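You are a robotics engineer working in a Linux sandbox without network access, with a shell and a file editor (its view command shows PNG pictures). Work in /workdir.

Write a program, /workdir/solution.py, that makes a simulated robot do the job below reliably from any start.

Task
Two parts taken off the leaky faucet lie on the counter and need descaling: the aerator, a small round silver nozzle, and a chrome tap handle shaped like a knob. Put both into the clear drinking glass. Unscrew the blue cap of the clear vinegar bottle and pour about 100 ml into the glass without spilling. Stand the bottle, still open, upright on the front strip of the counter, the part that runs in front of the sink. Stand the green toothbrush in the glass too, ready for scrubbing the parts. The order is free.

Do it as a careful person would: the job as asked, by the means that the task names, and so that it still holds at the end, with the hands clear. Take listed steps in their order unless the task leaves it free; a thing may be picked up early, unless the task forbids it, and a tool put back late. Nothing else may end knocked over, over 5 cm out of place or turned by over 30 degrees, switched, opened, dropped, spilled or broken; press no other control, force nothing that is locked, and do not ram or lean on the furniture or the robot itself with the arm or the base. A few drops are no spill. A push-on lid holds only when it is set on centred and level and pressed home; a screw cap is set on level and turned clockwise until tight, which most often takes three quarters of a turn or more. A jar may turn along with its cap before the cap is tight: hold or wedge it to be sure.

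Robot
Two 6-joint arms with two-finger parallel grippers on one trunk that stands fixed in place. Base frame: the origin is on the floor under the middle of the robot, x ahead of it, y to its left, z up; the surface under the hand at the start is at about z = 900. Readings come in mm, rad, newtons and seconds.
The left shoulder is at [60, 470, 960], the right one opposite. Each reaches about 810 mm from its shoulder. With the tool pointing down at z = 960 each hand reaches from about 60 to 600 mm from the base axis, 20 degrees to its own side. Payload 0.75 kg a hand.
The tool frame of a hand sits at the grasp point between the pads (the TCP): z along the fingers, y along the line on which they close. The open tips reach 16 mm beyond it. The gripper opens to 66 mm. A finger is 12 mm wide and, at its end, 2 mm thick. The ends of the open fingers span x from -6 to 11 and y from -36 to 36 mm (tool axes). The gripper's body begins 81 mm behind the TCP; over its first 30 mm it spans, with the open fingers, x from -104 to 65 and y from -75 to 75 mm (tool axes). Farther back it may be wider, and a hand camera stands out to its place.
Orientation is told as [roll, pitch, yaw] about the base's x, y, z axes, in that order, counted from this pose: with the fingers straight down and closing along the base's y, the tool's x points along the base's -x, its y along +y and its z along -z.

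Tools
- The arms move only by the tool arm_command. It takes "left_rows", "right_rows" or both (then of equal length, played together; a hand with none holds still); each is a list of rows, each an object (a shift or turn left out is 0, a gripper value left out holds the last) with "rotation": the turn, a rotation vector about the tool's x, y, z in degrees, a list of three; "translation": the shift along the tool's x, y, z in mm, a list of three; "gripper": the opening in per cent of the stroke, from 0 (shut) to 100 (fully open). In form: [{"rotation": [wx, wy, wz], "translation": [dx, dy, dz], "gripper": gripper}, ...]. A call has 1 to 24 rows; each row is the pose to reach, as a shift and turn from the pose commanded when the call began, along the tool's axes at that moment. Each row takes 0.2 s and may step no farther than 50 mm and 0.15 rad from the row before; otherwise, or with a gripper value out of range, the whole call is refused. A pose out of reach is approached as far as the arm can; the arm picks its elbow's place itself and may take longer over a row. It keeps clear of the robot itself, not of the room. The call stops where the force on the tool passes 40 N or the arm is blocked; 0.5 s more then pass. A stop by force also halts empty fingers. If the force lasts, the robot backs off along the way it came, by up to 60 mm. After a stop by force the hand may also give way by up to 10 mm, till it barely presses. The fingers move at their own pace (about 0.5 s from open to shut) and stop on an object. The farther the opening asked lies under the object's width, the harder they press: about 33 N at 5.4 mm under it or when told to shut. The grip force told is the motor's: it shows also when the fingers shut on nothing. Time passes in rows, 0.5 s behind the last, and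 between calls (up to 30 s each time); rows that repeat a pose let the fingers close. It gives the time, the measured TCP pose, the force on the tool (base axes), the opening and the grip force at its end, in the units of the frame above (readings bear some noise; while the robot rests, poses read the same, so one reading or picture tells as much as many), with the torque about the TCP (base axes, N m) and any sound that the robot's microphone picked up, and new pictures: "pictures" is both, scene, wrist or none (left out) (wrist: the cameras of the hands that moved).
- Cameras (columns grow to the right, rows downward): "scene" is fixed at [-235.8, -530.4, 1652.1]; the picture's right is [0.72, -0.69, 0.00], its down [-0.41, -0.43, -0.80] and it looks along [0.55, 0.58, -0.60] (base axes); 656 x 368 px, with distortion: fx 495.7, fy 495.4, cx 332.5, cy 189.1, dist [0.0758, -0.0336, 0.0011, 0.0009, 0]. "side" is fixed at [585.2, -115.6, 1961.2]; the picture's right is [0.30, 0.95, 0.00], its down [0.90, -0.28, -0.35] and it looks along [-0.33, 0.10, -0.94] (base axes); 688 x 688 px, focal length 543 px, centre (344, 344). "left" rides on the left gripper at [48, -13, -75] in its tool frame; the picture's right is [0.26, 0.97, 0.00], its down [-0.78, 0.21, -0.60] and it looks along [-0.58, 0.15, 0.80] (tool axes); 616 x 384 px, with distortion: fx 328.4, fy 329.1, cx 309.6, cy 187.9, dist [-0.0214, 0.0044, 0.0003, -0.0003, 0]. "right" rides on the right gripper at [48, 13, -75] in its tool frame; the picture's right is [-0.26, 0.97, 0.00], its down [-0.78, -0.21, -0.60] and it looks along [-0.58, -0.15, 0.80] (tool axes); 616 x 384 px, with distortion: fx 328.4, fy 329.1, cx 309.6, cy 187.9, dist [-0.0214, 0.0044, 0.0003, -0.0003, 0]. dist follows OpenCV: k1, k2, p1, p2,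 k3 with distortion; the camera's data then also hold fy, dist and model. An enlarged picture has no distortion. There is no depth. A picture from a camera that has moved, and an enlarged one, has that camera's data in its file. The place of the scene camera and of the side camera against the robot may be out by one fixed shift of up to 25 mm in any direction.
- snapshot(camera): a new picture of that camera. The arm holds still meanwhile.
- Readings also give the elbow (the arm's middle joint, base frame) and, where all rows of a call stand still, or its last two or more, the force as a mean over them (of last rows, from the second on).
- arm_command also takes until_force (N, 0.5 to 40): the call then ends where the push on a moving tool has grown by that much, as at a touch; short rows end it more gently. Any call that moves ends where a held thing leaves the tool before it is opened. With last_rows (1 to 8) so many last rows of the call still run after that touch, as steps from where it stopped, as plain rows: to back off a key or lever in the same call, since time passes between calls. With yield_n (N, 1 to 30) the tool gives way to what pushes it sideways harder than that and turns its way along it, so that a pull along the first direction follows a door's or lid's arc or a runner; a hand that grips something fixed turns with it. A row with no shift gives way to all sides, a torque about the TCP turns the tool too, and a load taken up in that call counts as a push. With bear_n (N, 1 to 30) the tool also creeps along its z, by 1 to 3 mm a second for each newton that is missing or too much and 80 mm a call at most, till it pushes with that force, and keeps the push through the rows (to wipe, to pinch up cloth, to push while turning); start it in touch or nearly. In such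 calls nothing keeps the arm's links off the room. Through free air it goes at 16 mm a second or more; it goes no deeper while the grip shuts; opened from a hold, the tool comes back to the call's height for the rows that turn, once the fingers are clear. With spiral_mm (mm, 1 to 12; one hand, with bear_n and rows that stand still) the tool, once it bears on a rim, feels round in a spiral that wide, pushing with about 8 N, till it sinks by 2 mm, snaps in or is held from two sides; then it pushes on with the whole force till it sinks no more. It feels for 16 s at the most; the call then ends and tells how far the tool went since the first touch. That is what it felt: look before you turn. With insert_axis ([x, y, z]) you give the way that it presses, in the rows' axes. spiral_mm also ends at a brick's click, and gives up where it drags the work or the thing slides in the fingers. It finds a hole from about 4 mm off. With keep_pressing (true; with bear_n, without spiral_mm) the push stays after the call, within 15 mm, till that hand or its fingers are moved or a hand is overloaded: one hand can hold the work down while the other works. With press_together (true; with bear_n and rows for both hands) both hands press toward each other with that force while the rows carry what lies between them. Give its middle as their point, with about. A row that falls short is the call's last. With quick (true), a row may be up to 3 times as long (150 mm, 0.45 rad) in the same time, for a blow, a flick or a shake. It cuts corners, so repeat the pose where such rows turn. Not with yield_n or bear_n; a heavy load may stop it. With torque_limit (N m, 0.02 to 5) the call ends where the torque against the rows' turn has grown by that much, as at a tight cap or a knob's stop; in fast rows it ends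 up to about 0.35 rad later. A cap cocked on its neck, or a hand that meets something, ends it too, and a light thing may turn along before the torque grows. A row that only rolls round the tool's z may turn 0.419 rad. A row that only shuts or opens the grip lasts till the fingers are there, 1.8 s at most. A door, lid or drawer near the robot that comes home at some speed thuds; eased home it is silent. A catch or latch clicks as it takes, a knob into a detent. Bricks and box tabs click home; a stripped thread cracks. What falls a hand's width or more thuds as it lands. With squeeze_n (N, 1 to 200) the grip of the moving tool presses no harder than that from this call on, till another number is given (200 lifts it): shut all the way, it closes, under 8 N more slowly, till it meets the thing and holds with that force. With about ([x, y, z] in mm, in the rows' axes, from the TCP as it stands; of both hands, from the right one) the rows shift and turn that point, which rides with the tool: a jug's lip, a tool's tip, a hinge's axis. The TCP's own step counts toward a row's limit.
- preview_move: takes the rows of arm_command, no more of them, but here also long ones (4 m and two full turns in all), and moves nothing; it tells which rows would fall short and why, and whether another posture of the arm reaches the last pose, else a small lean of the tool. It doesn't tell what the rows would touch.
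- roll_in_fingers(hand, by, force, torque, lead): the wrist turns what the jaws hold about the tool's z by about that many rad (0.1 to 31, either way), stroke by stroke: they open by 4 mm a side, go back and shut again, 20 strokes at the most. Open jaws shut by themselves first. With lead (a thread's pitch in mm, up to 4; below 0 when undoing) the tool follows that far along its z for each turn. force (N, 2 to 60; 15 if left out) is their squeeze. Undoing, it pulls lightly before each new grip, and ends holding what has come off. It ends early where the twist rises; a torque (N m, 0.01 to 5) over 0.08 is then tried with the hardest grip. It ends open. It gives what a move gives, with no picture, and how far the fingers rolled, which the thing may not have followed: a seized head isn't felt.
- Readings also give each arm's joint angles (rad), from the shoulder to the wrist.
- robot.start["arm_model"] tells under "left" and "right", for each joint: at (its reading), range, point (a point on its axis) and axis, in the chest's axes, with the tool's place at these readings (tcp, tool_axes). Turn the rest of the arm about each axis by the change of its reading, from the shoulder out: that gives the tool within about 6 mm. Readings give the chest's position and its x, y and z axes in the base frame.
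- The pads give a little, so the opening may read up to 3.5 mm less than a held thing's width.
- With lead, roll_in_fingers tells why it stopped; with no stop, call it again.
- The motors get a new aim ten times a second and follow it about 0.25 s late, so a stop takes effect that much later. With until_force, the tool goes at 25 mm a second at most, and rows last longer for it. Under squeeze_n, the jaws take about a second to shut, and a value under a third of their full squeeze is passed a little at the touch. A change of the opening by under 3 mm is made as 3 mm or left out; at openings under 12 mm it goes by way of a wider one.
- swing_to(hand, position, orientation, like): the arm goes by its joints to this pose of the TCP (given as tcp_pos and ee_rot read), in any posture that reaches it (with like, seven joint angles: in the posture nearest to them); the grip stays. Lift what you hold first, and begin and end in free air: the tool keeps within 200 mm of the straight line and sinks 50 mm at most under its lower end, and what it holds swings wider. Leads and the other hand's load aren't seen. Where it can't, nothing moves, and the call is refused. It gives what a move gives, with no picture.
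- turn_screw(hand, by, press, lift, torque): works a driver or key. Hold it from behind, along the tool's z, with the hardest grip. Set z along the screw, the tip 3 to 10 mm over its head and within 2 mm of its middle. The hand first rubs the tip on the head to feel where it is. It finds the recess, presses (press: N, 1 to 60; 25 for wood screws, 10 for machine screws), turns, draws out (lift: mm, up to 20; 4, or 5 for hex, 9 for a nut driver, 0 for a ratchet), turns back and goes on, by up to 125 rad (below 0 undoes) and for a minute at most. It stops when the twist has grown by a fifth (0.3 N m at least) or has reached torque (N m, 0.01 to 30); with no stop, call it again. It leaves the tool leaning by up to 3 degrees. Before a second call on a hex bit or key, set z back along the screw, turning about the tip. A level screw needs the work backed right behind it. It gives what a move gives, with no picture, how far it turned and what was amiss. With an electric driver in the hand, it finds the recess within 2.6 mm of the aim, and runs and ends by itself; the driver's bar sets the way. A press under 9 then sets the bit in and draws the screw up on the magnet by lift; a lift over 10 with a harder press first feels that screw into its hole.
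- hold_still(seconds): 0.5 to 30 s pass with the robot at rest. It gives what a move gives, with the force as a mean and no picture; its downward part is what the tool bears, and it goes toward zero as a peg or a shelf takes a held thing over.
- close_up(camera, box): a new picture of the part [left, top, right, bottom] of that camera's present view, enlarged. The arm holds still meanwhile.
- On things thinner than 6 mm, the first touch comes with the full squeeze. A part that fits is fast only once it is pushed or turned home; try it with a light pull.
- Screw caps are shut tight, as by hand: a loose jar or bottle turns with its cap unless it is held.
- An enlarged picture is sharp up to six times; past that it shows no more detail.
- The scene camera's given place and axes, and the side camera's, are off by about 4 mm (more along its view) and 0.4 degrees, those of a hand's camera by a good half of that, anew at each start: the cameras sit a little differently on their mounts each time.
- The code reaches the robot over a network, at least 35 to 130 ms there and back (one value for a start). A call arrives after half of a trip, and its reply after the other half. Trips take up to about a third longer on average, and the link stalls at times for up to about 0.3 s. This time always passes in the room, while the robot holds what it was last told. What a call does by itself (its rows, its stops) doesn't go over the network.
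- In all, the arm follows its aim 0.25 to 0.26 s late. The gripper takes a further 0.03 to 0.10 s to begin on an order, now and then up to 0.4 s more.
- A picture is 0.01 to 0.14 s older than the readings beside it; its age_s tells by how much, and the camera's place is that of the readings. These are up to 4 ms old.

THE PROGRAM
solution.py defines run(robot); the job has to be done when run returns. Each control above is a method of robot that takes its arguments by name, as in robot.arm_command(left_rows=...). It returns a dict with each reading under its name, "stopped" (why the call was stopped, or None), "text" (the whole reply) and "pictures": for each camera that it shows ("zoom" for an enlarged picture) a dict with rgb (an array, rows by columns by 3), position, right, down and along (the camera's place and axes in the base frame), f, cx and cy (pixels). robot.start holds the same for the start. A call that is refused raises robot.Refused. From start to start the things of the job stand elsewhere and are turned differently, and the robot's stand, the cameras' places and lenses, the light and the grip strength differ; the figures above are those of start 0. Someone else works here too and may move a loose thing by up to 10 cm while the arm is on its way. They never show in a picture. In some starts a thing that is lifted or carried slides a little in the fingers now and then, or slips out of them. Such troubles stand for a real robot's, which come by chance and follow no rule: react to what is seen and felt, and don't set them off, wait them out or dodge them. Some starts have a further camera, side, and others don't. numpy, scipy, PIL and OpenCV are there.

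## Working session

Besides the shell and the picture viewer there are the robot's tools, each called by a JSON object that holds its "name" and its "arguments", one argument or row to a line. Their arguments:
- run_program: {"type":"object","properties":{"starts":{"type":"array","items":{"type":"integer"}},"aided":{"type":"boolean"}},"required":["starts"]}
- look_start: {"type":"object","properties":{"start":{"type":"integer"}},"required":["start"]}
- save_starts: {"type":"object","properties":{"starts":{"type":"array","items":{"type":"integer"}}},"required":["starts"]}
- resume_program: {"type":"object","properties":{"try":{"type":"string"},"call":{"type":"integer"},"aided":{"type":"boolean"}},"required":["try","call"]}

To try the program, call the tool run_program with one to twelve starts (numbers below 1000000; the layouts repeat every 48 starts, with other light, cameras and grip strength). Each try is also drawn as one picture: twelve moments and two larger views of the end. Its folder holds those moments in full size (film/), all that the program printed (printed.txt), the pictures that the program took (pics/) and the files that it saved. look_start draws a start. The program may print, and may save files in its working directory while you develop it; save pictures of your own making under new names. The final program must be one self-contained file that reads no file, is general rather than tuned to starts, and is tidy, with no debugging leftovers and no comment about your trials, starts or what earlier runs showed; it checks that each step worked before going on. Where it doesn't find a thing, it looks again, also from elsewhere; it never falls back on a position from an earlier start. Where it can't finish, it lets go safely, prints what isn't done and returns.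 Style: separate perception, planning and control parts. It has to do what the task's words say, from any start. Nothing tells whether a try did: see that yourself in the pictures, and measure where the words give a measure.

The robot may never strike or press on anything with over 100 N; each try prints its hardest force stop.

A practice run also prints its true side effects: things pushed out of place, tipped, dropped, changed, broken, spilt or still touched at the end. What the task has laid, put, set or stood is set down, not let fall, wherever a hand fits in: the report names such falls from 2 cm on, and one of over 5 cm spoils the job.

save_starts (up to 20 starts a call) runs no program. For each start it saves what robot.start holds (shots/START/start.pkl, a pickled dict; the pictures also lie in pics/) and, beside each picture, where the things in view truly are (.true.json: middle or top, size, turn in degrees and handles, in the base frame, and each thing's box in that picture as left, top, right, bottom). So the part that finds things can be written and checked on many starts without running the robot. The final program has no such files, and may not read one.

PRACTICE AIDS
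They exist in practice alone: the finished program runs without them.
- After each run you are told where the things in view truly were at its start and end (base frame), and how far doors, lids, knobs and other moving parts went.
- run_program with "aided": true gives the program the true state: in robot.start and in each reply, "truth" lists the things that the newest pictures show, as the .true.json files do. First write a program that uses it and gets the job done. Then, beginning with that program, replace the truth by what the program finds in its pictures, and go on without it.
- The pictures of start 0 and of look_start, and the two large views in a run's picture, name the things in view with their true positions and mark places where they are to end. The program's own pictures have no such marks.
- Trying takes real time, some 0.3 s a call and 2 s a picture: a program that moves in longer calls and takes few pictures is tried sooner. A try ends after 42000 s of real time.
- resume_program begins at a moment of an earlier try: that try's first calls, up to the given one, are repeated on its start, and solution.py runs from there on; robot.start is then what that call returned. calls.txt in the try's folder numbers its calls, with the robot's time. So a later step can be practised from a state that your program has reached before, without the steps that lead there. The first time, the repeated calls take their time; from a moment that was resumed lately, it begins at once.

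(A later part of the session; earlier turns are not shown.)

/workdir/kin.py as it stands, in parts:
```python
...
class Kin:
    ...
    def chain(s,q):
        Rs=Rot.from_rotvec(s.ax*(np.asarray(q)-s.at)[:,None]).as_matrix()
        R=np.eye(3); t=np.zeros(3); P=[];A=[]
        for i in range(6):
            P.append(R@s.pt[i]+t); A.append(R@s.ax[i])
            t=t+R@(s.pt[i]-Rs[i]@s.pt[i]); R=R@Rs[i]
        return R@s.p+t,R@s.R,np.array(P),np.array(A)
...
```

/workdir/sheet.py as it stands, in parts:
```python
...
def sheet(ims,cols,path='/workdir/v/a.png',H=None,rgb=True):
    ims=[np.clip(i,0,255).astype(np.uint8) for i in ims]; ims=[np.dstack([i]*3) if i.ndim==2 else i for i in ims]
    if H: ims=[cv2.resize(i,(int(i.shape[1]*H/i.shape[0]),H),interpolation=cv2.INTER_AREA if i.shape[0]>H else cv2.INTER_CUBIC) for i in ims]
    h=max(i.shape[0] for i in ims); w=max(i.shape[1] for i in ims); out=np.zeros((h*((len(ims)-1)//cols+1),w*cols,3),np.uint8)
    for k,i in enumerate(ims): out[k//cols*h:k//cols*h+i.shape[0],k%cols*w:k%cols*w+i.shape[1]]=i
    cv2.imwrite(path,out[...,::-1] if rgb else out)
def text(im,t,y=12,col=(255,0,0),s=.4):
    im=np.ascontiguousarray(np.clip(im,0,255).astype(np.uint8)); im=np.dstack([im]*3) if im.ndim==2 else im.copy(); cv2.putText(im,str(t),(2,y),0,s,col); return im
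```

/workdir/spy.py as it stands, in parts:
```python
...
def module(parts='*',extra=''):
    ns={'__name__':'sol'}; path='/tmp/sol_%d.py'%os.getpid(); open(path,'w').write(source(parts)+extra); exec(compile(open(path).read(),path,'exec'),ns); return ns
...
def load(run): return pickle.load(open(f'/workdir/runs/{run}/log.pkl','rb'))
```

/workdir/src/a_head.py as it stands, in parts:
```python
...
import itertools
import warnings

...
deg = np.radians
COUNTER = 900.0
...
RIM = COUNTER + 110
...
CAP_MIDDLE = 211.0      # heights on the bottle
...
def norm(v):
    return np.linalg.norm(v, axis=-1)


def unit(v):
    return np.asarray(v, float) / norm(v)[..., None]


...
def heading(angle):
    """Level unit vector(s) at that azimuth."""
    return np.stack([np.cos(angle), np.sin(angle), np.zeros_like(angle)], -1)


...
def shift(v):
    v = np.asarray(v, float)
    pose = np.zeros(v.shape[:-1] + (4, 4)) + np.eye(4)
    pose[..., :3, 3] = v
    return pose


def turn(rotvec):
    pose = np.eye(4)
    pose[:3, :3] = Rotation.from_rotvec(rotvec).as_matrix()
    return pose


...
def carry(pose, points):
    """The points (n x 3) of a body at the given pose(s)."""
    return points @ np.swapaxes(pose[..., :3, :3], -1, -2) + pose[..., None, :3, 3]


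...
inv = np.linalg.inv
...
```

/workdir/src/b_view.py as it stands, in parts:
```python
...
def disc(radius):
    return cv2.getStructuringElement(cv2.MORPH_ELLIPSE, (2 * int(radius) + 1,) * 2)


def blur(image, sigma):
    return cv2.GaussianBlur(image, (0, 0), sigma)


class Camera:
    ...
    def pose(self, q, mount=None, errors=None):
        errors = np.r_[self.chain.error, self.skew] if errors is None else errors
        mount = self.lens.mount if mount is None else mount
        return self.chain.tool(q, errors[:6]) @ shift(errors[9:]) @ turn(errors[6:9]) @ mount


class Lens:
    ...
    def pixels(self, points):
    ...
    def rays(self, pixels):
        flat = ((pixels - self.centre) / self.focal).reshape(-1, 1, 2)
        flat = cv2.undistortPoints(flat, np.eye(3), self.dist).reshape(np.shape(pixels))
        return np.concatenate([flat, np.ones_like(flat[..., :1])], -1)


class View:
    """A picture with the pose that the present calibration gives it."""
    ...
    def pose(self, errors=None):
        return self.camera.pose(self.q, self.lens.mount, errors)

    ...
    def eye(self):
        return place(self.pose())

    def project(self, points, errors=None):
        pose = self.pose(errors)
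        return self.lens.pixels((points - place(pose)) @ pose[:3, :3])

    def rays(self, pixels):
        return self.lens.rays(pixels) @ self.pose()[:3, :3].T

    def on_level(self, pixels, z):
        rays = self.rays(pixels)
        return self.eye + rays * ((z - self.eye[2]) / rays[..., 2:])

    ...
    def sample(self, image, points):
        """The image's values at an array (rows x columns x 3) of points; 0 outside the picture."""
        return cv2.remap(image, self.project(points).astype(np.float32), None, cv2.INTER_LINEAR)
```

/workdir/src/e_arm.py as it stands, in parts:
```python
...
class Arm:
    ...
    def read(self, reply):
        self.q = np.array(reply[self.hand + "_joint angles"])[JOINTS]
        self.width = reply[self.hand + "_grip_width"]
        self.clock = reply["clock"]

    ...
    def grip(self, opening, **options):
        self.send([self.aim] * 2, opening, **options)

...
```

{"name": "run_program", "arguments": {
  "starts": [4,7,11,14,19,23,27,32,35,41,46,53]
}}

```text
start 4: the program ran to its end; ended at 40 s after 38 calls; force stops 0; side effects: none; picture: runs/022_start4/film.png
truly, at the start (base frame, mm): aerator middle [540.0, -170.0, 905.0], turned -83.0 degrees; glass middle [490.0, -79.0, 955.0], turned 21.0 degrees; cold tap handle middle [373.0, -28.0, 924.0], turned -120.0 degrees; vinegar bottle middle [472.0, 35.0, 1009.0], turned -66.0 degrees; counter front strip top [435.0, 50.0, 900.0], turned -90.0 degrees; toothbrush middle [369.0, 248.0, 908.0], turned 76.0 degrees; scrubbing brush middle [567.0, 503.0, 942.0], turned -87.0 degrees
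truly, at the end (base frame, mm): aerator middle [540.0, -170.0, 905.0], turned -83.0 degrees; glass middle [490.0, -79.0, 955.0], turned 21.0 degrees; cold tap handle middle [373.0, -28.0, 924.0], turned -120.0 degrees; vinegar bottle middle [472.0, 35.0, 1009.0], turned -66.0 degrees; counter front strip top [435.0, 50.0, 900.0], turned -90.0 degrees; toothbrush middle [369.0, 248.0, 908.0], turned 76.0 degrees

start 7: the program ran to its end; ended at 40 s after 38 calls; force stops 0; side effects: none; picture: runs/022_start7/film.png
truly, at the start (base frame, mm): aerator middle [372.0, -139.0, 905.0], turned 73.0 degrees; glass middle [412.0, -2.0, 955.0], turned -125.0 degrees; cold tap handle middle [317.0, -253.0, 924.0], turned -71.0 degrees; vinegar bottle middle [462.0, 111.0, 1009.0], turned -157.0 degrees; counter front strip top [385.0, 0.0, 900.0], turned -90.0 degrees; toothbrush middle [339.0, 194.0, 908.0], turned -12.0 degrees; scrubbing brush middle [503.0, 453.0, 942.0], turned -87.0 degrees; vinegar bottle cap middle [462.0, 111.0, 1113.0], turned -157.0 degrees
truly, at the end (base frame, mm): aerator middle [372.0, -139.0, 905.0], turned 73.0 degrees; glass middle [412.0, -2.0, 955.0], turned -125.0 degrees; cold tap handle middle [317.0, -253.0, 924.0], turned -71.0 degrees; vinegar bottle middle [462.0, 111.0, 1009.0], turned -157.0 degrees; counter front strip top [385.0, 0.0, 900.0], turned -90.0 degrees; toothbrush middle [339.0, 194.0, 908.0], turned -12.0 degrees; vinegar bottle cap middle [462.0, 111.0, 1113.0], turned -157.0 degrees

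start 11: the program ran to its end; ended at 40 s after 38 calls; force stops 0; side effects: none; picture: runs/022_start11/film.png
truly, at the start (base frame, mm): aerator middle [347.0, -326.0, 905.0], turned -115.0 degrees; glass middle [334.0, -75.0, 955.0], turned 105.0 degrees; cold tap handle middle [489.0, -199.0, 924.0], turned 138.0 degrees; vinegar bottle middle [483.0, -33.0, 1009.0], turned 59.0 degrees; counter front strip top [435.0, -50.0, 900.0], turned -90.0 degrees; toothbrush middle [385.0, 341.0, 908.0], turned -124.0 degrees; scrubbing brush middle [560.0, 403.0, 942.0], turned -87.0 degrees
truly, at the end (base frame, mm): aerator middle [347.0, -326.0, 905.0], turned -115.0 degrees; glass middle [334.0, -75.0, 955.0], turned 105.0 degrees; cold tap handle middle [489.0, -199.0, 924.0], turned 138.0 degrees; vinegar bottle middle [483.0, -33.0, 1009.0], turned 59.0 degrees; counter front strip top [435.0, -50.0, 900.0], turned -90.0 degrees; toothbrush middle [385.0, 341.0, 908.0], turned -124.0 degrees

start 14: the program ran to its end; ended at 43 s after 38 calls; force stops 0; side effects: none; picture: runs/022_start14/film.png
truly, at the start (base frame, mm): aerator middle [470.0, -407.0, 905.0], turned 69.0 degrees; glass middle [538.0, -138.0, 955.0], turned 63.0 degrees; cold tap handle middle [338.0, -350.0, 924.0], turned 128.0 degrees; vinegar bottle middle [478.0, -38.0, 1009.0], turned 4.0 degrees; counter front strip top [435.0, -50.0, 900.0], turned -90.0 degrees; toothbrush middle [441.0, 169.0, 908.0], turned 163.0 degrees; scrubbing brush middle [610.0, 347.0, 942.0], turned -87.0 degrees
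truly, at the end (base frame, mm): aerator middle [470.0, -407.0, 905.0], turned 69.0 degrees; glass middle [538.0, -138.0, 955.0], turned 63.0 degrees; cold tap handle middle [338.0, -350.0, 924.0], turned 128.0 degrees; vinegar bottle middle [478.0, -38.0, 1009.0], turned 4.0 degrees; counter front strip top [435.0, -50.0, 900.0], turned -90.0 degrees; toothbrush middle [441.0, 169.0, 908.0], turned 163.0 degrees

start 19: the program ran to its end; ended at 41 s after 38 calls; force stops 0; side effects: none; picture: runs/022_start19/film.png
truly, at the start (base frame, mm): aerator middle [550.0, -110.0, 905.0], turned -14.0 degrees; glass middle [520.0, -190.0, 955.0], turned 174.0 degrees; cold tap handle middle [536.0, -289.0, 924.0], turned -103.0 degrees; vinegar bottle middle [525.0, 180.0, 1009.0], turned 85.0 degrees; counter front strip top [535.0, 50.0, 900.0], turned -90.0 degrees; toothbrush middle [580.0, 322.0, 908.0], turned 65.0 degrees; vinegar bottle cap middle [525.0, 180.0, 1113.0], turned 85.0 degrees
truly, at the end (base frame, mm): aerator middle [550.0, -110.0, 905.0], turned -14.0 degrees; glass middle [520.0, -190.0, 955.0], turned 174.0 degrees; cold tap handle middle [536.0, -289.0, 924.0], turned -103.0 degrees; vinegar bottle middle [525.0, 180.0, 1009.0], turned 85.0 degrees; counter front strip top [535.0, 50.0, 900.0], turned -90.0 degrees; toothbrush middle [580.0, 322.0, 908.0], turned 65.0 degrees; vinegar bottle cap middle [525.0, 180.0, 1113.0], turned 85.0 degrees

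start 23: the program ran to its end; ended at 40 s after 38 calls; force stops 0; side effects: none; picture: runs/022_start23/film.png
truly, at the start (base frame, mm): aerator middle [323.0, -53.0, 905.0], turned -21.0 degrees; glass middle [451.0, -105.0, 955.0], turned 124.0 degrees; cold tap handle middle [378.0, -195.0, 924.0], turned -111.0 degrees; vinegar bottle middle [377.0, 209.0, 1009.0], turned 83.0 degrees; counter front strip top [385.0, 50.0, 900.0], turned -90.0 degrees; toothbrush middle [426.0, 496.0, 908.0], turned -125.0 degrees; vinegar bottle cap middle [377.0, 209.0, 1113.0], turned 83.0 degrees
truly, at the end (base frame, mm): aerator middle [323.0, -53.0, 905.0], turned -21.0 degrees; glass middle [451.0, -105.0, 955.0], turned 124.0 degrees; cold tap handle middle [378.0, -195.0, 924.0], turned -111.0 degrees; vinegar bottle middle [377.0, 209.0, 1009.0], turned 83.0 degrees; counter front strip top [385.0, 50.0, 900.0], turned -90.0 degrees; toothbrush middle [426.0, 496.0, 908.0], turned -125.0 degrees; vinegar bottle cap middle [377.0, 209.0, 1113.0], turned 83.0 degrees

start 27: the program ran to its end; ended at 42 s after 38 calls; force stops 0; side effects: none; picture: runs/022_start27/film.png
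truly, at the start (base frame, mm): aerator middle [474.0, -213.0, 905.0], turned 12.0 degrees; glass middle [583.0, -280.0, 955.0], turned 74.0 degrees; cold tap handle middle [382.0, -242.0, 924.0], turned -121.0 degrees; vinegar bottle middle [507.0, -42.0, 1009.0], turned 170.0 degrees; counter front strip top [485.0, -100.0, 900.0], turned -90.0 degrees; toothbrush middle [480.0, 218.0, 908.0], turned -138.0 degrees; vinegar bottle cap middle [507.0, -42.0, 1113.0], turned 170.0 degrees; scrubbing brush middle [626.0, 353.0, 942.0], turned -87.0 degrees
truly, at the end (base frame, mm): aerator middle [474.0, -213.0, 905.0], turned 12.0 degrees; glass middle [583.0, -280.0, 955.0], turned 74.0 degrees; cold tap handle middle [382.0, -242.0, 924.0], turned -121.0 degrees; vinegar bottle middle [507.0, -42.0, 1009.0], turned 170.0 degrees; counter front strip top [485.0, -100.0, 900.0], turned -90.0 degrees; toothbrush middle [480.0, 218.0, 908.0], turned -138.0 degrees

start 32: the program ran to its end; ended at 40 s after 38 calls; force stops 0; side effects: none; picture: runs/022_start32/film.png
truly, at the start (base frame, mm): aerator middle [566.0, -203.0, 905.0], turned 177.0 degrees; glass middle [480.0, -78.0, 955.0], turned 122.0 degrees; cold tap handle middle [475.0, 94.0, 924.0], turned 78.0 degrees; vinegar bottle middle [510.0, 184.0, 1009.0], turned 21.0 degrees; counter front strip top [435.0, 0.0, 900.0], turned -90.0 degrees; toothbrush middle [433.0, 361.0, 908.0], turned 49.0 degrees; vinegar bottle cap middle [510.0, 184.0, 1113.0], turned 21.0 degrees; scrubbing brush middle [610.0, 549.0, 942.0], turned -87.0 degrees
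truly, at the end (base frame, mm): aerator middle [566.0, -203.0, 905.0], turned 177.0 degrees; glass middle [480.0, -78.0, 955.0], turned 122.0 degrees; cold tap handle middle [475.0, 94.0, 924.0], turned 78.0 degrees; vinegar bottle middle [510.0, 184.0, 1009.0], turned 21.0 degrees; counter front strip top [435.0, 0.0, 900.0], turned -90.0 degrees; toothbrush middle [433.0, 361.0, 908.0], turned 49.0 degrees; vinegar bottle cap middle [510.0, 184.0, 1113.0], turned 21.0 degrees

start 35: the program ran to its end; ended at 41 s after 38 calls; force stops 0; side effects: none; picture: runs/022_start35/film.png
truly, at the start (base frame, mm): aerator middle [390.0, -220.0, 905.0], turned -25.0 degrees; glass middle [492.0, 97.0, 955.0], turned -92.0 degrees; cold tap handle middle [297.0, -88.0, 924.0], turned 178.0 degrees; vinegar bottle middle [397.0, 111.0, 1009.0], turned 26.0 degrees; counter front strip top [385.0, 0.0, 900.0], turned -90.0 degrees; toothbrush middle [368.0, 464.0, 908.0], turned -152.0 degrees; scrubbing brush middle [560.0, 520.0, 942.0], turned -87.0 degrees; vinegar bottle cap middle [397.0, 111.0, 1113.0], turned 26.0 degrees
truly, at the end (base frame, mm): aerator middle [390.0, -220.0, 905.0], turned -25.0 degrees; glass middle [492.0, 97.0, 955.0], turned -92.0 degrees; cold tap handle middle [297.0, -88.0, 924.0], turned 178.0 degrees; vinegar bottle middle [397.0, 111.0, 1009.0], turned 26.0 degrees; counter front strip top [385.0, 0.0, 900.0], turned -90.0 degrees; toothbrush middle [368.0, 464.0, 908.0], turned -152.0 degrees; vinegar bottle cap middle [397.0, 111.0, 1113.0], turned 26.0 degrees

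start 41: the program ran to its end; ended at 44 s after 38 calls; force stops 0; side effects: none; picture: runs/022_start41/film.png
truly, at the start (base frame, mm): aerator middle [492.0, -342.0, 905.0], turned 53.0 degrees; glass middle [644.0, -176.0, 955.0], turned -90.0 degrees; cold tap handle middle [513.0, -285.0, 924.0], turned -12.0 degrees; vinegar bottle middle [612.0, 23.0, 1009.0], turned -33.0 degrees; counter front strip top [585.0, -100.0, 900.0], turned -90.0 degrees; toothbrush middle [521.0, 306.0, 908.0], turned -167.0 degrees
truly, at the end (base frame, mm): aerator middle [492.0, -342.0, 905.0], turned 53.0 degrees; glass middle [644.0, -176.0, 955.0], turned -90.0 degrees; cold tap handle middle [513.0, -285.0, 924.0], turned -12.0 degrees; vinegar bottle middle [612.0, 23.0, 1009.0], turned -33.0 degrees; counter front strip top [585.0, -100.0, 900.0], turned -90.0 degrees; toothbrush middle [521.0, 306.0, 908.0], turned -167.0 degrees

start 46: the program ran to its end; ended at 41 s after 38 calls; force stops 0; side effects: none; picture: runs/022_start46/film.png
truly, at the start (base frame, mm): aerator middle [351.0, -316.0, 905.0], turned 59.0 degrees; glass middle [417.0, -12.0, 955.0], turned -170.0 degrees; cold tap handle middle [368.0, -155.0, 924.0], turned -169.0 degrees; vinegar bottle middle [430.0, 89.0, 1009.0], turned -28.0 degrees; toothbrush middle [467.0, 156.0, 908.0], turned 178.0 degrees; scrubbing brush middle [578.0, 403.0, 942.0], turned -87.0 degrees; vinegar bottle cap middle [430.0, 89.0, 1113.0], turned -28.0 degrees
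truly, at the end (base frame, mm): aerator middle [351.0, -316.0, 905.0], turned 59.0 degrees; glass middle [417.0, -12.0, 955.0], turned -170.0 degrees; cold tap handle middle [368.0, -155.0, 924.0], turned -169.0 degrees; vinegar bottle middle [430.0, 89.0, 1009.0], turned -28.0 degrees; counter front strip top [435.0, -50.0, 900.0], turned -90.0 degrees; toothbrush middle [467.0, 156.0, 908.0], turned 178.0 degrees

start 53: the program ran to its end; ended at 42 s after 38 calls; force stops 0; side effects: none; picture: runs/022_start53/film.png
truly, at the start (base frame, mm): aerator middle [396.0, -139.0, 905.0], turned -102.0 degrees; glass middle [455.0, -17.0, 955.0], turned 114.0 degrees; cold tap handle middle [421.0, -235.0, 924.0], turned 13.0 degrees; vinegar bottle middle [371.0, 154.0, 1009.0], turned 125.0 degrees; counter front strip top [385.0, 0.0, 900.0], turned -90.0 degrees; toothbrush middle [431.0, 305.0, 908.0], turned -128.0 degrees; vinegar bottle cap middle [371.0, 154.0, 1113.0], turned 125.0 degrees; scrubbing brush middle [560.0, 399.0, 942.0], turned -87.0 degrees
truly, at the end (base frame, mm): aerator middle [396.0, -139.0, 905.0], turned -102.0 degrees; glass middle [455.0, -17.0, 955.0], turned 114.0 degrees; cold tap handle middle [421.0, -235.0, 924.0], turned 13.0 degrees; vinegar bottle middle [371.0, 154.0, 1009.0], turned 125.0 degrees; counter front strip top [385.0, 0.0, 900.0], turned -90.0 degrees; toothbrush middle [431.0, 305.0, 908.0], turned -128.0 degrees; vinegar bottle cap middle [371.0, 154.0, 1113.0], turned 125.0 degrees
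```

```bash
cd /workdir && cat > sv.py <<'EOF'
from spy import *; from sheet import *
import types
globals().update({k:v for k,v in module().items() if not k.startswith('__')})
LAY=pickle.load(open('/workdir/layouts.pkl','rb'))
STARTS=[4,7,11,14,19,23,27,32,35,41,46,53]
NAMES={'cap':'vinegar bottle','bottle':'vinegar bottle','glass':'glass','aerator':'aerator','knob':'cold tap handle','toothbrush':'toothbrush'}
def truth(s,n): return np.array(LAY[s%48][NAMES[n]]['centre'])
def views(run):
    L=load(run); r=types.SimpleNamespace(start=L[0]['reply']); arms={h:Arm(r,h) for h in('left','right')}; V=[]
    for e in L[1:]:
        if isinstance(e['reply'],str): continue
        if 'clock' in e['reply'] and 'left_joint angles' in e['reply'] and e['name'] not in('snapshot','close_up'):
            for a in arms.values(): a.read(e['reply'])
        if e['name'] in('snapshot','close_up') and e['args']['camera'] in arms:
            a=arms[e['args']['camera']]; V.append(View(a.camera,list(e['reply']['pictures'].values())[0],a.q)); V[-1].hand=a.hand; V[-1].clock=e['reply'].get('clock',a.clock); V[-1].width=a.width
    return arms,V
EOF
python3 - <<'EOF'
from sv import *
ims=[]
for s in STARTS:
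    arms,V=views(f'022_start{s}'); ims+=[text(V[k].rgb,s) for k in (7,16)]
sheet(ims,4,H=240)
print(load('022_start4')[4]['reply'].keys())
EOF
cat runs/022_start4/log.txt | head -9
```

```text
dict_keys(['stopped', 'text', 'taken', 'pictures'])
left 5.5 [ 0.7 -0.8 -0.1] [ 0.1  0.   0.2  0.  -0.3 -0.2]
left 7.8 [ 1.5 -2.8 -0.9] [ 0.1  0.3  0.1 -0.2 -0.3  0.2]
left 9.2 [ 0.1 -0.   0.3] [ 0.1 -0.1  0.2 -0.2 -0.2  0. ]
left 11.2 [ 0.3 -0.3  0.3] [ 0.   0.1 -0.2  0.   0.1 -0.2]
left 14.0 [-0.3  0.8  0.5] [-0.1 -0.1 -0.   0.1  0.1 -0.1]
left 16.6 [-1.3  1.7  2.1] [ 0.3 -0.1 -0.3 -0.4  0.2  0.2]
left 18.3 [-1.6 -0.4 -0.5] [ 0.1 -0.1  0.   0.2  0.3  0.2]
left 20.3 [0.3 0.  0.6] [ 0.   0.  -0.1  0.  -0.1 -0.2]
left 21.5 [-1.  -1.6  0.3] [ 0.2 -0.2  0.2  0.1 -0.1  0. ]
```

View /workdir/v/a.png

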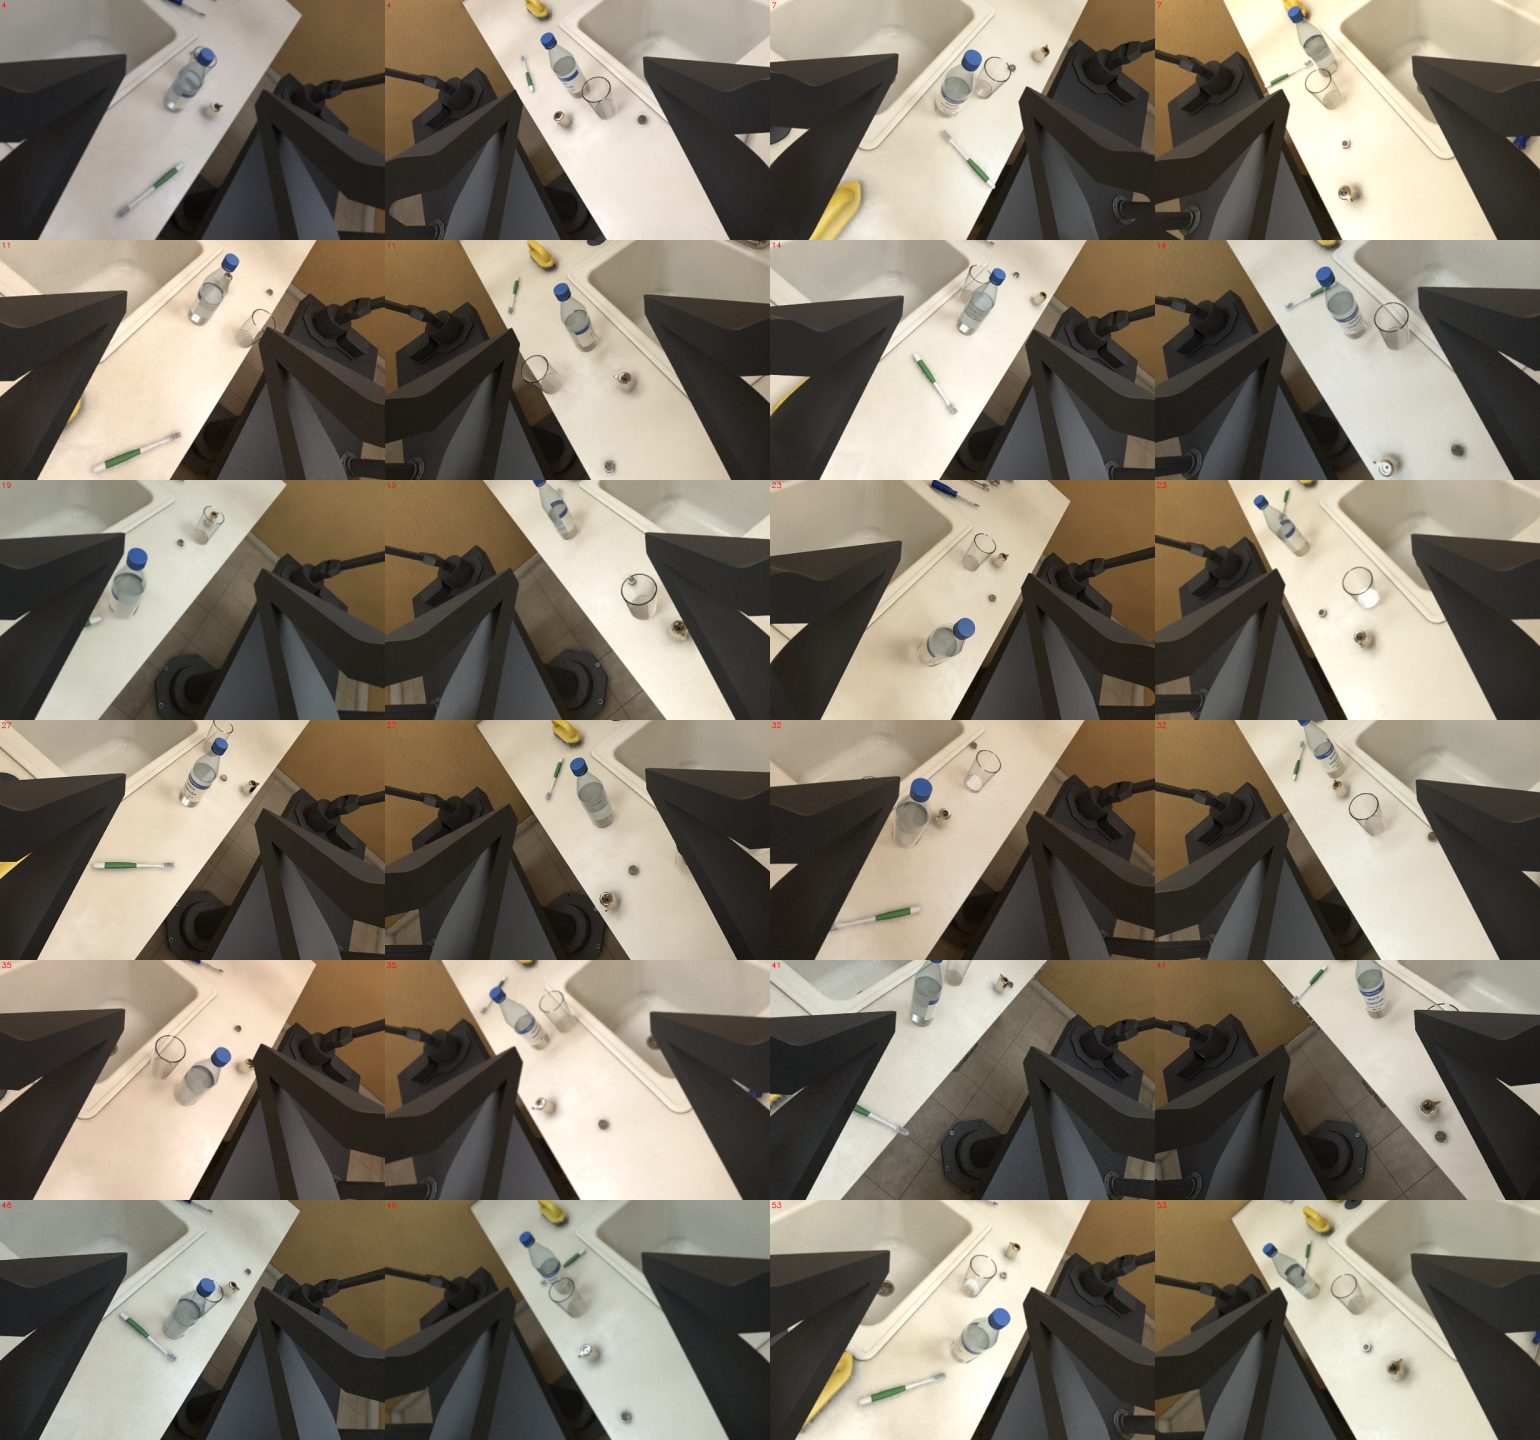

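```bash
cd /workdir && python3 - <<'EOF'
from sv import *
ims=[]
for s in STARTS[:8]:
    arms,V=views(f'022_start{s}')
    for k in (0,9):
      for c in ((200,100),(415,148)) if k==0 else ((200,148),(415,100)):
        ims.append(text(cv2.resize(V[k].rgb[c[1]-30:c[1]+30,c[0]-30:c[0]+30],None,fx=3,fy=3,interpolation=cv2.INTER_NEAREST),s))
sheet(ims,8)
a=arms['left']; M=a.camera.lens
for p in [(8,33,16),(-2,33,16),(8,-33,16),(-2,-33,16),(8,35,16),(-2,35,16)]: print(p,M.pixels(carry(inv(M.mount),np.array([p],float))))
EOF
```

```text
(8, 33, 16) [[421.7 143.1]]
(-2, 33, 16) [[407.9 169.1]]
(8, -33, 16) [[206.3  89.3]]
(-2, -33, 16) [[203.7 121.1]]
(8, 35, 16) [[427.5 144.6]]
(-2, 35, 16) [[413.5 170.5]]
```

View /workdir/v/a.png

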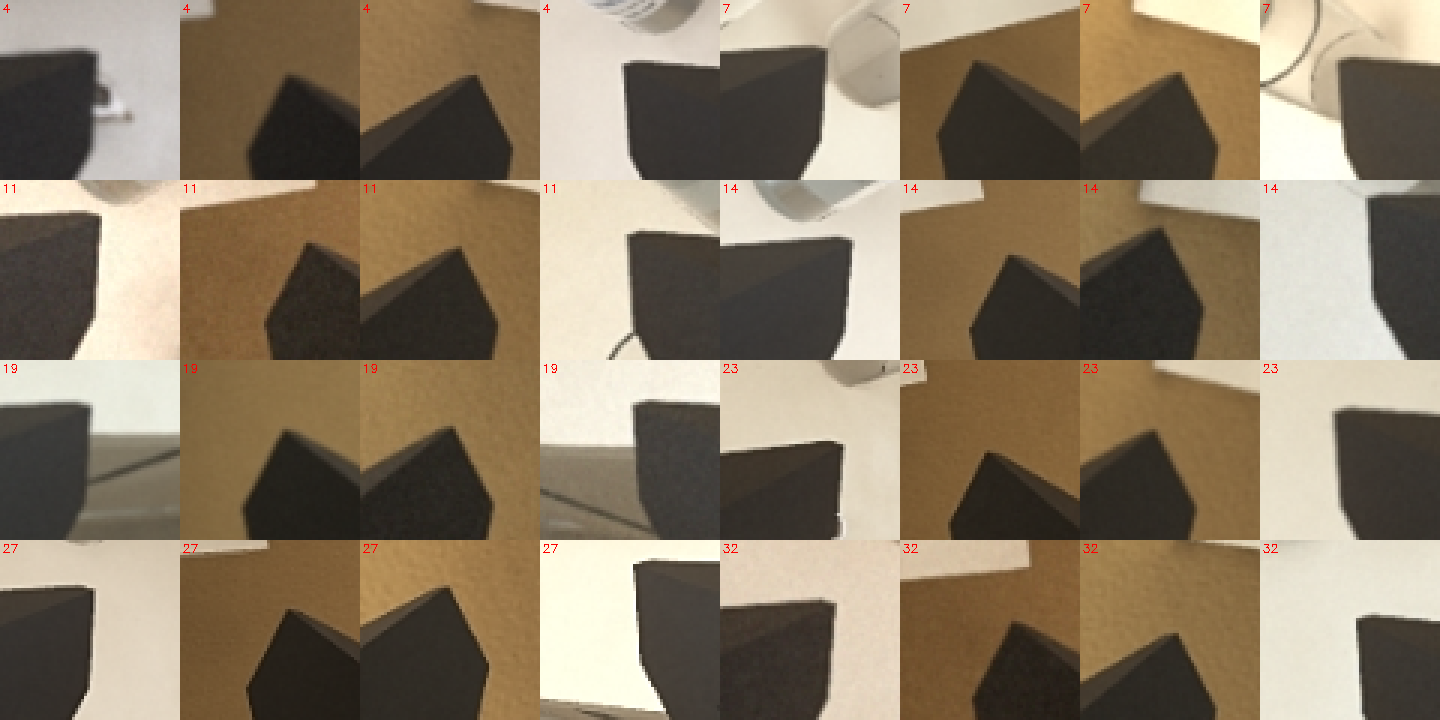

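```bash
cd /workdir && cat >> src/b_view.py <<'EOF'

    @cached_property
    def tone(self):
        """The colours relative to the counter's."""
        return (self.rgb / self.camera.white).astype(np.float32)

    @cached_property
    def grey(self):
        return self.tone.mean(2)

    def tint(self, channel):
        """How far one colour channel stands out over the other two."""
        tone = blur(self.tone, 0.6)
        return (tone[..., channel] - np.delete(tone, channel, 2).max(2)) / (tone[..., channel] + 0.1)

    @cached_property
    def clear(self):
        """1 where the picture shows the counter or things on it, 0 on the robot, the floor and the walls."""
        dark = (self.grey < 0.5) & (self.tint(2) < 0.25) & (self.tint(1) < 0.15)
        dark = np.pad(cv2.morphologyEx(dark.astype(np.uint8), cv2.MORPH_OPEN, disc(3)), 1, constant_values=1)
        labels = cv2.connectedComponents(dark)[1]
        return 1 - cv2.dilate((labels == labels[0, 0]).astype(np.uint8), disc(2))[1:-1, 1:-1].astype(np.float32)
EOF
sed -i 's/^import warnings$/import warnings\nfrom collections import namedtuple\nfrom functools import cached_property/' src/a_head.py
cat > src/c_find.py <<'EOF'


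class Sheet:
    """A level grid of points, onto which pictures are laid to see things at their true size."""

    def __init__(self, low, high, z, step):
        self.low, self.step = np.array([*low[:2], z], float), step
        x, y = np.meshgrid(np.arange(low[0], high[0], step), np.arange(low[1], high[1], step), indexing="ij")
        self.points = np.dstack([x, y, np.full_like(x, z)])

    @classmethod
    def around(cls, middle, half, z, step):
        return cls(middle[:2] - half, middle[:2] + half + step / 2, z, step)

    def point(self, index):
        return self.low + self.step * np.array([*index, 0])

    def mean(self, image, inner, outer):
        """The image's mean over a ring around each point."""
        span = np.arange(-int(outer / self.step) - 1, int(outer / self.step) + 2) * self.step
        radius = np.hypot(*np.meshgrid(span, span))
        ring = np.clip(np.minimum(outer - radius, radius - inner if inner else outer) / self.step + 0.5, 0, 1)
        return cv2.filter2D(image, -1, ring / ring.sum(), borderType=cv2.BORDER_CONSTANT)

    def peaks(self, score, least, spacing=25, most=4):
        """(point, score) of the highest local maxima."""
        top = np.argwhere((score > least) & (score == ndimage.maximum_filter(score, 2 * int(spacing / self.step) + 1)))
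        found = []
        for i, j in sorted(top, key=lambda index: -score[tuple(index)])[:most]:
            patch = np.pad(score, 1, mode="edge")[i:i + 3, j:j + 3]
            offset = [(v[2] - v[0]) / max(4 * v[1] - 2 * v[0] - 2 * v[2], 1e-9) for v in (patch[:, 1], patch[1])]
            found.append((self.point(np.add([i, j], offset)), float(score[i, j])))
        return found


Sighting = namedtuple("Sighting", "view pixel score")
ZONE = np.array([(200.0, -560.0), (770.0, 640.0)])      # the part of the counter that the arms can work on
LEVEL = {"bottle": COUNTER + CAP_MIDDLE, "glass": RIM, "toothbrush": COUNTER + 7, "aerator": COUNTER + 5, "knob": COUNTER + 44}


def inside(point, zone):
    return ((point[..., :2] > zone[0]) & (point[..., :2] < zone[1])).all(-1)


def patches(view, mask, z):
    """Each whole, unhidden patch of the mask: its middle pixel, its area and its outline laid on level z."""
    count, labels, stats, middles = cv2.connectedComponentsWithStats(ndimage.binary_fill_holes(mask).astype(np.uint8))
    blocked = set(labels[cv2.erode(view.clear, disc(1)) < 0.5])
    for label in range(1, count):
        if stats[label, 4] < 20 or view.rays(middles[label])[2] > -0.3:
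            continue
        pixels = np.argwhere(labels == label)[:, ::-1].astype(float)
        if (pixels < 1).any() or (pixels > view.lens.size - 2).any():
            continue
        points = view.on_level(pixels, z)
        drop = (view.eye[2] - z) / view.lens.focal[0]
        areas = drop ** 2 / abs(view.rays(pixels)[:, 2]) ** 3
        yield points, areas, label in blocked


def spread(points, areas):
    """Middle, length, width and long axis of the rectangle that has the points' second moments."""
    middle = np.average(points, 0, areas)
    variances, axes = np.linalg.eigh(np.cov(points[:, :2].T, aweights=areas))
    width, length = np.sqrt(12 * np.maximum(variances, 0))
    return middle, length, width, np.array([*axes[:, 1], 0])


def blue_share(view):
    """How much of each pixel is cap-blue, 0.5 on the outline."""
    tint = view.tint(2)
    return tint / np.maximum(cv2.dilate(tint, disc(3)), 0.3)


def find_caps(view, zone):
    for points, areas, blocked in patches(view, view.tint(2) > 0.2, LEVEL["bottle"]):
        middle, length, width, _ = spread(points, areas)
        slant = norm((view.eye - middle)[:2]) / (view.eye - middle)[2]
        share = areas.sum() / (np.pi * 16 ** 2 + 32 * 20.5 * slant)
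        if inside(middle, zone) and 0.75 < share < 1.25 and 23 < width < 34 and slant < 2 and not blocked:
            yield middle, 1.0


def green_grips(view, zone):
    """Middle and direction of each patch that looks like the toothbrush's green grip."""
    for points, areas, blocked in patches(view, view.tint(1) > 0.13, LEVEL["toothbrush"]):
        middle, length, width, axis = spread(points, areas)
        if inside(middle, zone) and 57 < length < 80 and 8 < width < 26 and not blocked:
            yield middle, axis


def find_grips(view, zone):
    return [(middle, 1.0) for middle, _ in green_grips(view, zone)]


def find_rims(view, zone):
    sheet = Sheet(zone[0] - 40, zone[1] + 40, RIM, 1.25)
    clear = view.sample(view.clear, sheet.points)
    grey = view.sample(view.grey, sheet.points)
    closed = cv2.morphologyEx(grey, cv2.MORPH_CLOSE, disc(3))
    line = np.clip((closed - grey) / (closed + 0.05), 0, 0.3) * clear
    score = np.max([sheet.mean(line, radius - 1.2, radius + 1.2) for radius in (33.6, 34.6, 35.6)], 0)
    return sheet.peaks((score - sheet.mean(line, 38, 44)) / 0.2, 0.35)


def find_specks(view, zone, kind, inner, gap, outer):
    """Small things that differ from the plain counter all around them."""
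    sheet = Sheet(zone[0] - 40, zone[1] + 40, LEVEL[kind], 1.5)
    clear = view.sample(view.clear, sheet.points)
    grey = view.sample(view.grey, sheet.points)
    plain = cv2.medianBlur(np.clip(grey * 180, 0, 255).astype(np.uint8), 61).astype(np.float32) / 180
    odd = np.clip(abs(grey - plain) / (plain + 0.05) - 0.04, 0, 0.25) / 0.25 * clear
    seen = sheet.mean(clear, gap, outer)
    score = sheet.mean(odd, 0, inner) - 2 * sheet.mean(odd, gap, outer) / np.maximum(seen, 0.3)
    whole = sheet.mean(clear, 0, inner + 3) > 0.995
    return [(point, value) for point, value in sheet.peaks(blur(score, 1.0), 0.15, most=8)
            if whole[tuple(np.round((point - sheet.low)[:2] / sheet.step).astype(int))]]


FINDERS = {"bottle": find_caps, "glass": find_rims, "toothbrush": find_grips,
           "aerator": lambda view, zone: find_specks(view, zone, "aerator", 13, 17, 28),
           "knob": lambda view, zone: find_specks(view, zone, "knob", 18, 30, 44)}


def sightings(views, kind, zone=ZONE):
    return [Sighting(view, view.project(point), score) for view in views for point, score in FINDERS[kind](view, zone)]


def agree(seen, z, tolerance):
    """The place on level z that most views agree on, with their sightings."""
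    if not seen:
        return None, []
    points = np.array([s.view.on_level(s.pixel, z) for s in seen])
    best = (0, None, [])
    for middle in points:
        for _ in range(2):
            apart = norm(points - middle)
            nearest = {id(seen[i].view): i for i in np.argsort(-apart) if apart[i] < tolerance}
            members = list(nearest.values())
            middle = np.median(points[members], 0)
        support = sum(seen[i].score for i in members)
        if support > best[0]:
            best = (support, middle, [seen[i] for i in members])
    return best[1:]


def fingertips(views):
    """Pixels of the open fingers' outer corners, from pictures with differing backgrounds."""
    bright = blur(np.percentile([view.grey for view in views], 85, axis=0).astype(np.float32), 0.5)
    lens, found = views[0].lens, []
    guesses = lens.pixels(carry(inv(lens.mount), TIPS))
    for guess, other in zip(guesses, guesses[::-1]):
        x, y = np.meshgrid(*(np.arange(-22, 22, 0.2) + guess[:, None]))
        patch = cv2.remap(bright, x.astype(np.float32), y.astype(np.float32), cv2.INTER_LINEAR)
        finger = patch < np.percentile(patch, [10, 90]).mean()
        labels = ndimage.label(finger)[0]
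        finger = labels == np.bincount(labels[finger]).argmax()
        corner = np.c_[x[finger], y[finger]]
        toward = unit(other - guess)
        found.append(corner[np.argmax(corner @ (toward + np.array([toward[1], -toward[0]]) * np.sign(toward[0]) * 1.3))])
    return np.array(found)


TIPS = np.array([(8.0, 33.0, 16.0), (8.0, -33.0, 16.0)])
ERROR_SPREAD = np.r_[deg([0.5, 0.45, 0.55, 1.3, 1.3, 3.2, 0.25, 0.25, 0.25]), 2.3, 2.3, 2.3]


def calibrate(cameras, tips, marks):
    """Fit the joint and camera errors so that all sightings of each mark (point, sightings, noise) meet."""
    tables = []
    for camera in cameras:
        own = [(index, s, noise) for index, (_, seen, noise) in enumerate(marks) for s in seen if s.view.camera is camera]
        tables.append([np.array(column) for column in zip(*[
            (index, s.view.q, s.view.lens.mount, s.view.lens.rays(s.pixel)[:2], noise) for index, s, noise in own])])
    start = np.array([point for point, _, _ in marks])

    def unpack(x):
        count = 12 * len(cameras)
        return x[:count].reshape(-1, 12) * ERROR_SPREAD, start + np.pad(x[count:].reshape(-1, 2), ((0, 0), (0, 1)))

    def residuals(x, softness):
        errors, points = unpack(x)
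        misses = []
        for camera, error, table, tip in zip(cameras, errors, tables, tips):
            mount = shift(error[9:]) @ turn(error[6:9]) @ camera.lens.mount
            misses.append((camera.lens.pixels(carry(inv(mount), TIPS)) - tip) / 0.8)
            if table:
                index, q, mounts, flat, noise = table
                local = carry(inv(camera.pose(q, mounts, error)), points[index, None])[:, 0]
                misses.append((local[:, :2] / local[:, 2:] - flat) * camera.lens.focal / noise[:, None])
        misses = np.vstack(misses)
        size = norm(misses)[:, None] / softness + 1e-9
        return np.r_[(misses * np.sqrt(np.log1p(size ** 2)) / size).ravel(), x[:errors.size]]

    x = np.r_[np.ravel([np.r_[camera.chain.error, camera.skew] / ERROR_SPREAD for camera in cameras]), np.zeros(2 * len(marks))]
    for softness in (12.0, 4.0, 2.0):
        x = least_squares(residuals, x, args=(softness,), max_nfev=20, ftol=1e-4).x
    errors, points = unpack(x)
    for camera, error in zip(cameras, errors):
        camera.chain.error, camera.skew = error[:6], error[6:]
    return points
EOF
cat > t_cal.py <<'EOF'
from sv import *
import time
out={}
for s in (STARTS if len(sys.argv)<2 else map(int,sys.argv[1:])) if (sys:=__import__('sys')) else 0:
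    t0=time.time(); arms,V=views(f'022_start{s}'); cams=[a.camera for a in arms.values()]
    for c in cams:
        px=np.concatenate([v.rgb[::4,::4].reshape(-1,3) for v in V if v.camera is c]); g=px.sum(1); c.white=np.median(px[g>=np.percentile(g,75)],0)
    tips=[fingertips([v for v in V if v.camera is c]) for c in cams]
    S={k:sightings(V,k) for k in('bottle','glass','toothbrush')}; t1=time.time()
    for tol in(45,8):
        M=[(*agree(S[k],LEVEL[k],tol),.5) for k in S]; P=calibrate(cams,tips,M)
    S['aerator']=sightings(V,'aerator'); S['knob']=sightings(V,'knob'); t2=time.time()
    print(s,'t %.1f %.1f'%(t1-t0,t2-t1),end=' ')
    for k in S:
        p,seen=agree(S[k],LEVEL[k],8); T=truth(s,k)
        if k=='toothbrush': T=T-41*heading(deg(LAY[s%48][k]['yaw']))
        r=np.array([norm(x.view.project(p)-x.pixel) for x in seen]); print(k[:3],'%d+%d/%d'%(sum(x.view.hand=='left' for x in seen),sum(x.view.hand=='right' for x in seen),len(S[k])),(p-T)[:2],'%.1f'%np.median(r),end=' | ')
    print()
    out[s]=[np.r_[c.chain.error,c.skew] for c in cams]
pickle.dump(out,open('cal022.pkl','wb'))
EOF
export OMP_NUM_THREADS=1 OPENBLAS_NUM_THREADS=1; python3 t_cal.py
```

```text
4 t 4.7 4.8 bot 6+7/14 [2.1 2.6] 0.8 | gla 7+9/16 [2.5 3.2] 0.3 | too 5+7/12 [3.1 5.5] 0.5 | aer 7+7/109 [2.  3.7] 1.5 | kno 0+4/99 [-15.9 203.3] 0.7 | 
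7 t 4.7 4.5 bot 8+4/14 [-6.6  3.9] 0.7 | gla 8+8/19 [-6.1  2.5] 0.9 | too 2+3/5 [-2.7  1.6] 0.3 | aer 6+5/98 [-4.4  1.6] 1.1 | kno 3+1/97 [-4.8 -3. ] 1.3 | 
11 t 4.9 4.8 bot 6+9/17 [2.2 3.5] 0.8 | gla 8+9/22 [1.  1.9] 0.6 | too 3+5/8 [-2.9 -2.2] 0.5 | aer 4+3/109 [1.4 1.6] 1.1 | kno 6+1/106 [3.5 0.2] 0.9 | 
14 t 4.9 4.5 bot 7+7/16 [ 2.7 -5. ] 0.6 | gla 9+8/17 [ 1.5 -4.9] 0.4 | too 7+7/14 [-0.1 -3.4] 0.4 | aer 6+4/104 [-0.5 -3.1] 0.7 | kno 0+3/99 [126.6 467.3] 1.1 | 
19 t 4.8 4.4 bot 5+2/9 [-1.5  0.1] 0.4 | gla 8+6/14 [-1.3  1.6] 0.4 | too 5+2/7 [-0.1  5.6] 0.4 | aer 9+6/92 [-1.3  2.2] 1.0 | kno 7+2/90 [0.3 5.6] 0.3 | 
23 t 4.7 4.7 bot 4+3/10 [-6.4 -2.2] 1.1 | gla 7+9/22 [-5.9  0.5] 0.9 | too 3+3/6 [-11.4  -2.3] 1.4 | aer 4+5/92 [-5.2 -0.7] 1.5 | kno 5+1/93 [-7.2  3.9] 1.2 | 
27 t 4.8 4.2 bot 6+8/16 [ 0.6 -3. ] 0.6 | gla 8+7/19 [-3. -2.] 0.4 | too 6+8/14 [-1.4 -5.7] 0.4 | aer 8+8/109 [-2.3 -0.1] 0.7 | kno 6+0/108 [160.8  -2.4] 1.9 | 
32 t 4.5 4.5 bot 6+2/10 [-4.6 -2.3] 0.4 | gla 8+9/21 [-7.3 -1.9] 0.5 | too 5+7/12 [-1.4  3.1] 0.3 | aer 7+5/102 [-7.8 -2.2] 1.2 | kno 5+0/94 [-12.4   0.7] 3.4 | 
35 t 4.7 4.6 bot 9+5/16 [-2.8  0.2] 0.7 | gla 9+7/17 [-4.6 -0.9] 0.7 | too 2+1/3 [-7.6 -0.5] 0.6 | aer 6+4/91 [-4.6 -2.7] 1.0 | kno 0+4/102 [ 79.1 151.6] 1.1 | 
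41 t 4.8 4.7 bot 4+2/8 [-0.5  0.6] 0.2 | gla 5+7/19 [-1.4  0.1] 0.4 | too 5+8/13 [-6.5 -0.3] 0.4 | aer 4+5/88 [-1.1 -1.6] 0.7 | kno 7+6/94 [-6.5 -1.5] 2.1 | 
46 t 4.9 4.9 bot 8+5/16 [-0.1 -4.1] 0.5 | gla 9+9/24 [-1.4 -2.4] 0.5 | too 6+1/7 [-4.2 -2.1] 0.5 | aer 6+3/101 [-2.6 -1.7] 0.9 | kno 5+0/96 [ 0.3 -0.4] 0.5 | 
53 t 5.0 4.5 bot 7+1/10 [-3.  -0.5] 0.5 | gla 9+9/20 [-3.   0.8] 0.3 | too 5+1/6 [-5.7 -2.2] 0.2 | aer 8+5/104 [-2.4  2.7] 0.9 | kno 5+0/96 [-3.3  0.5] 0.3 | 
```

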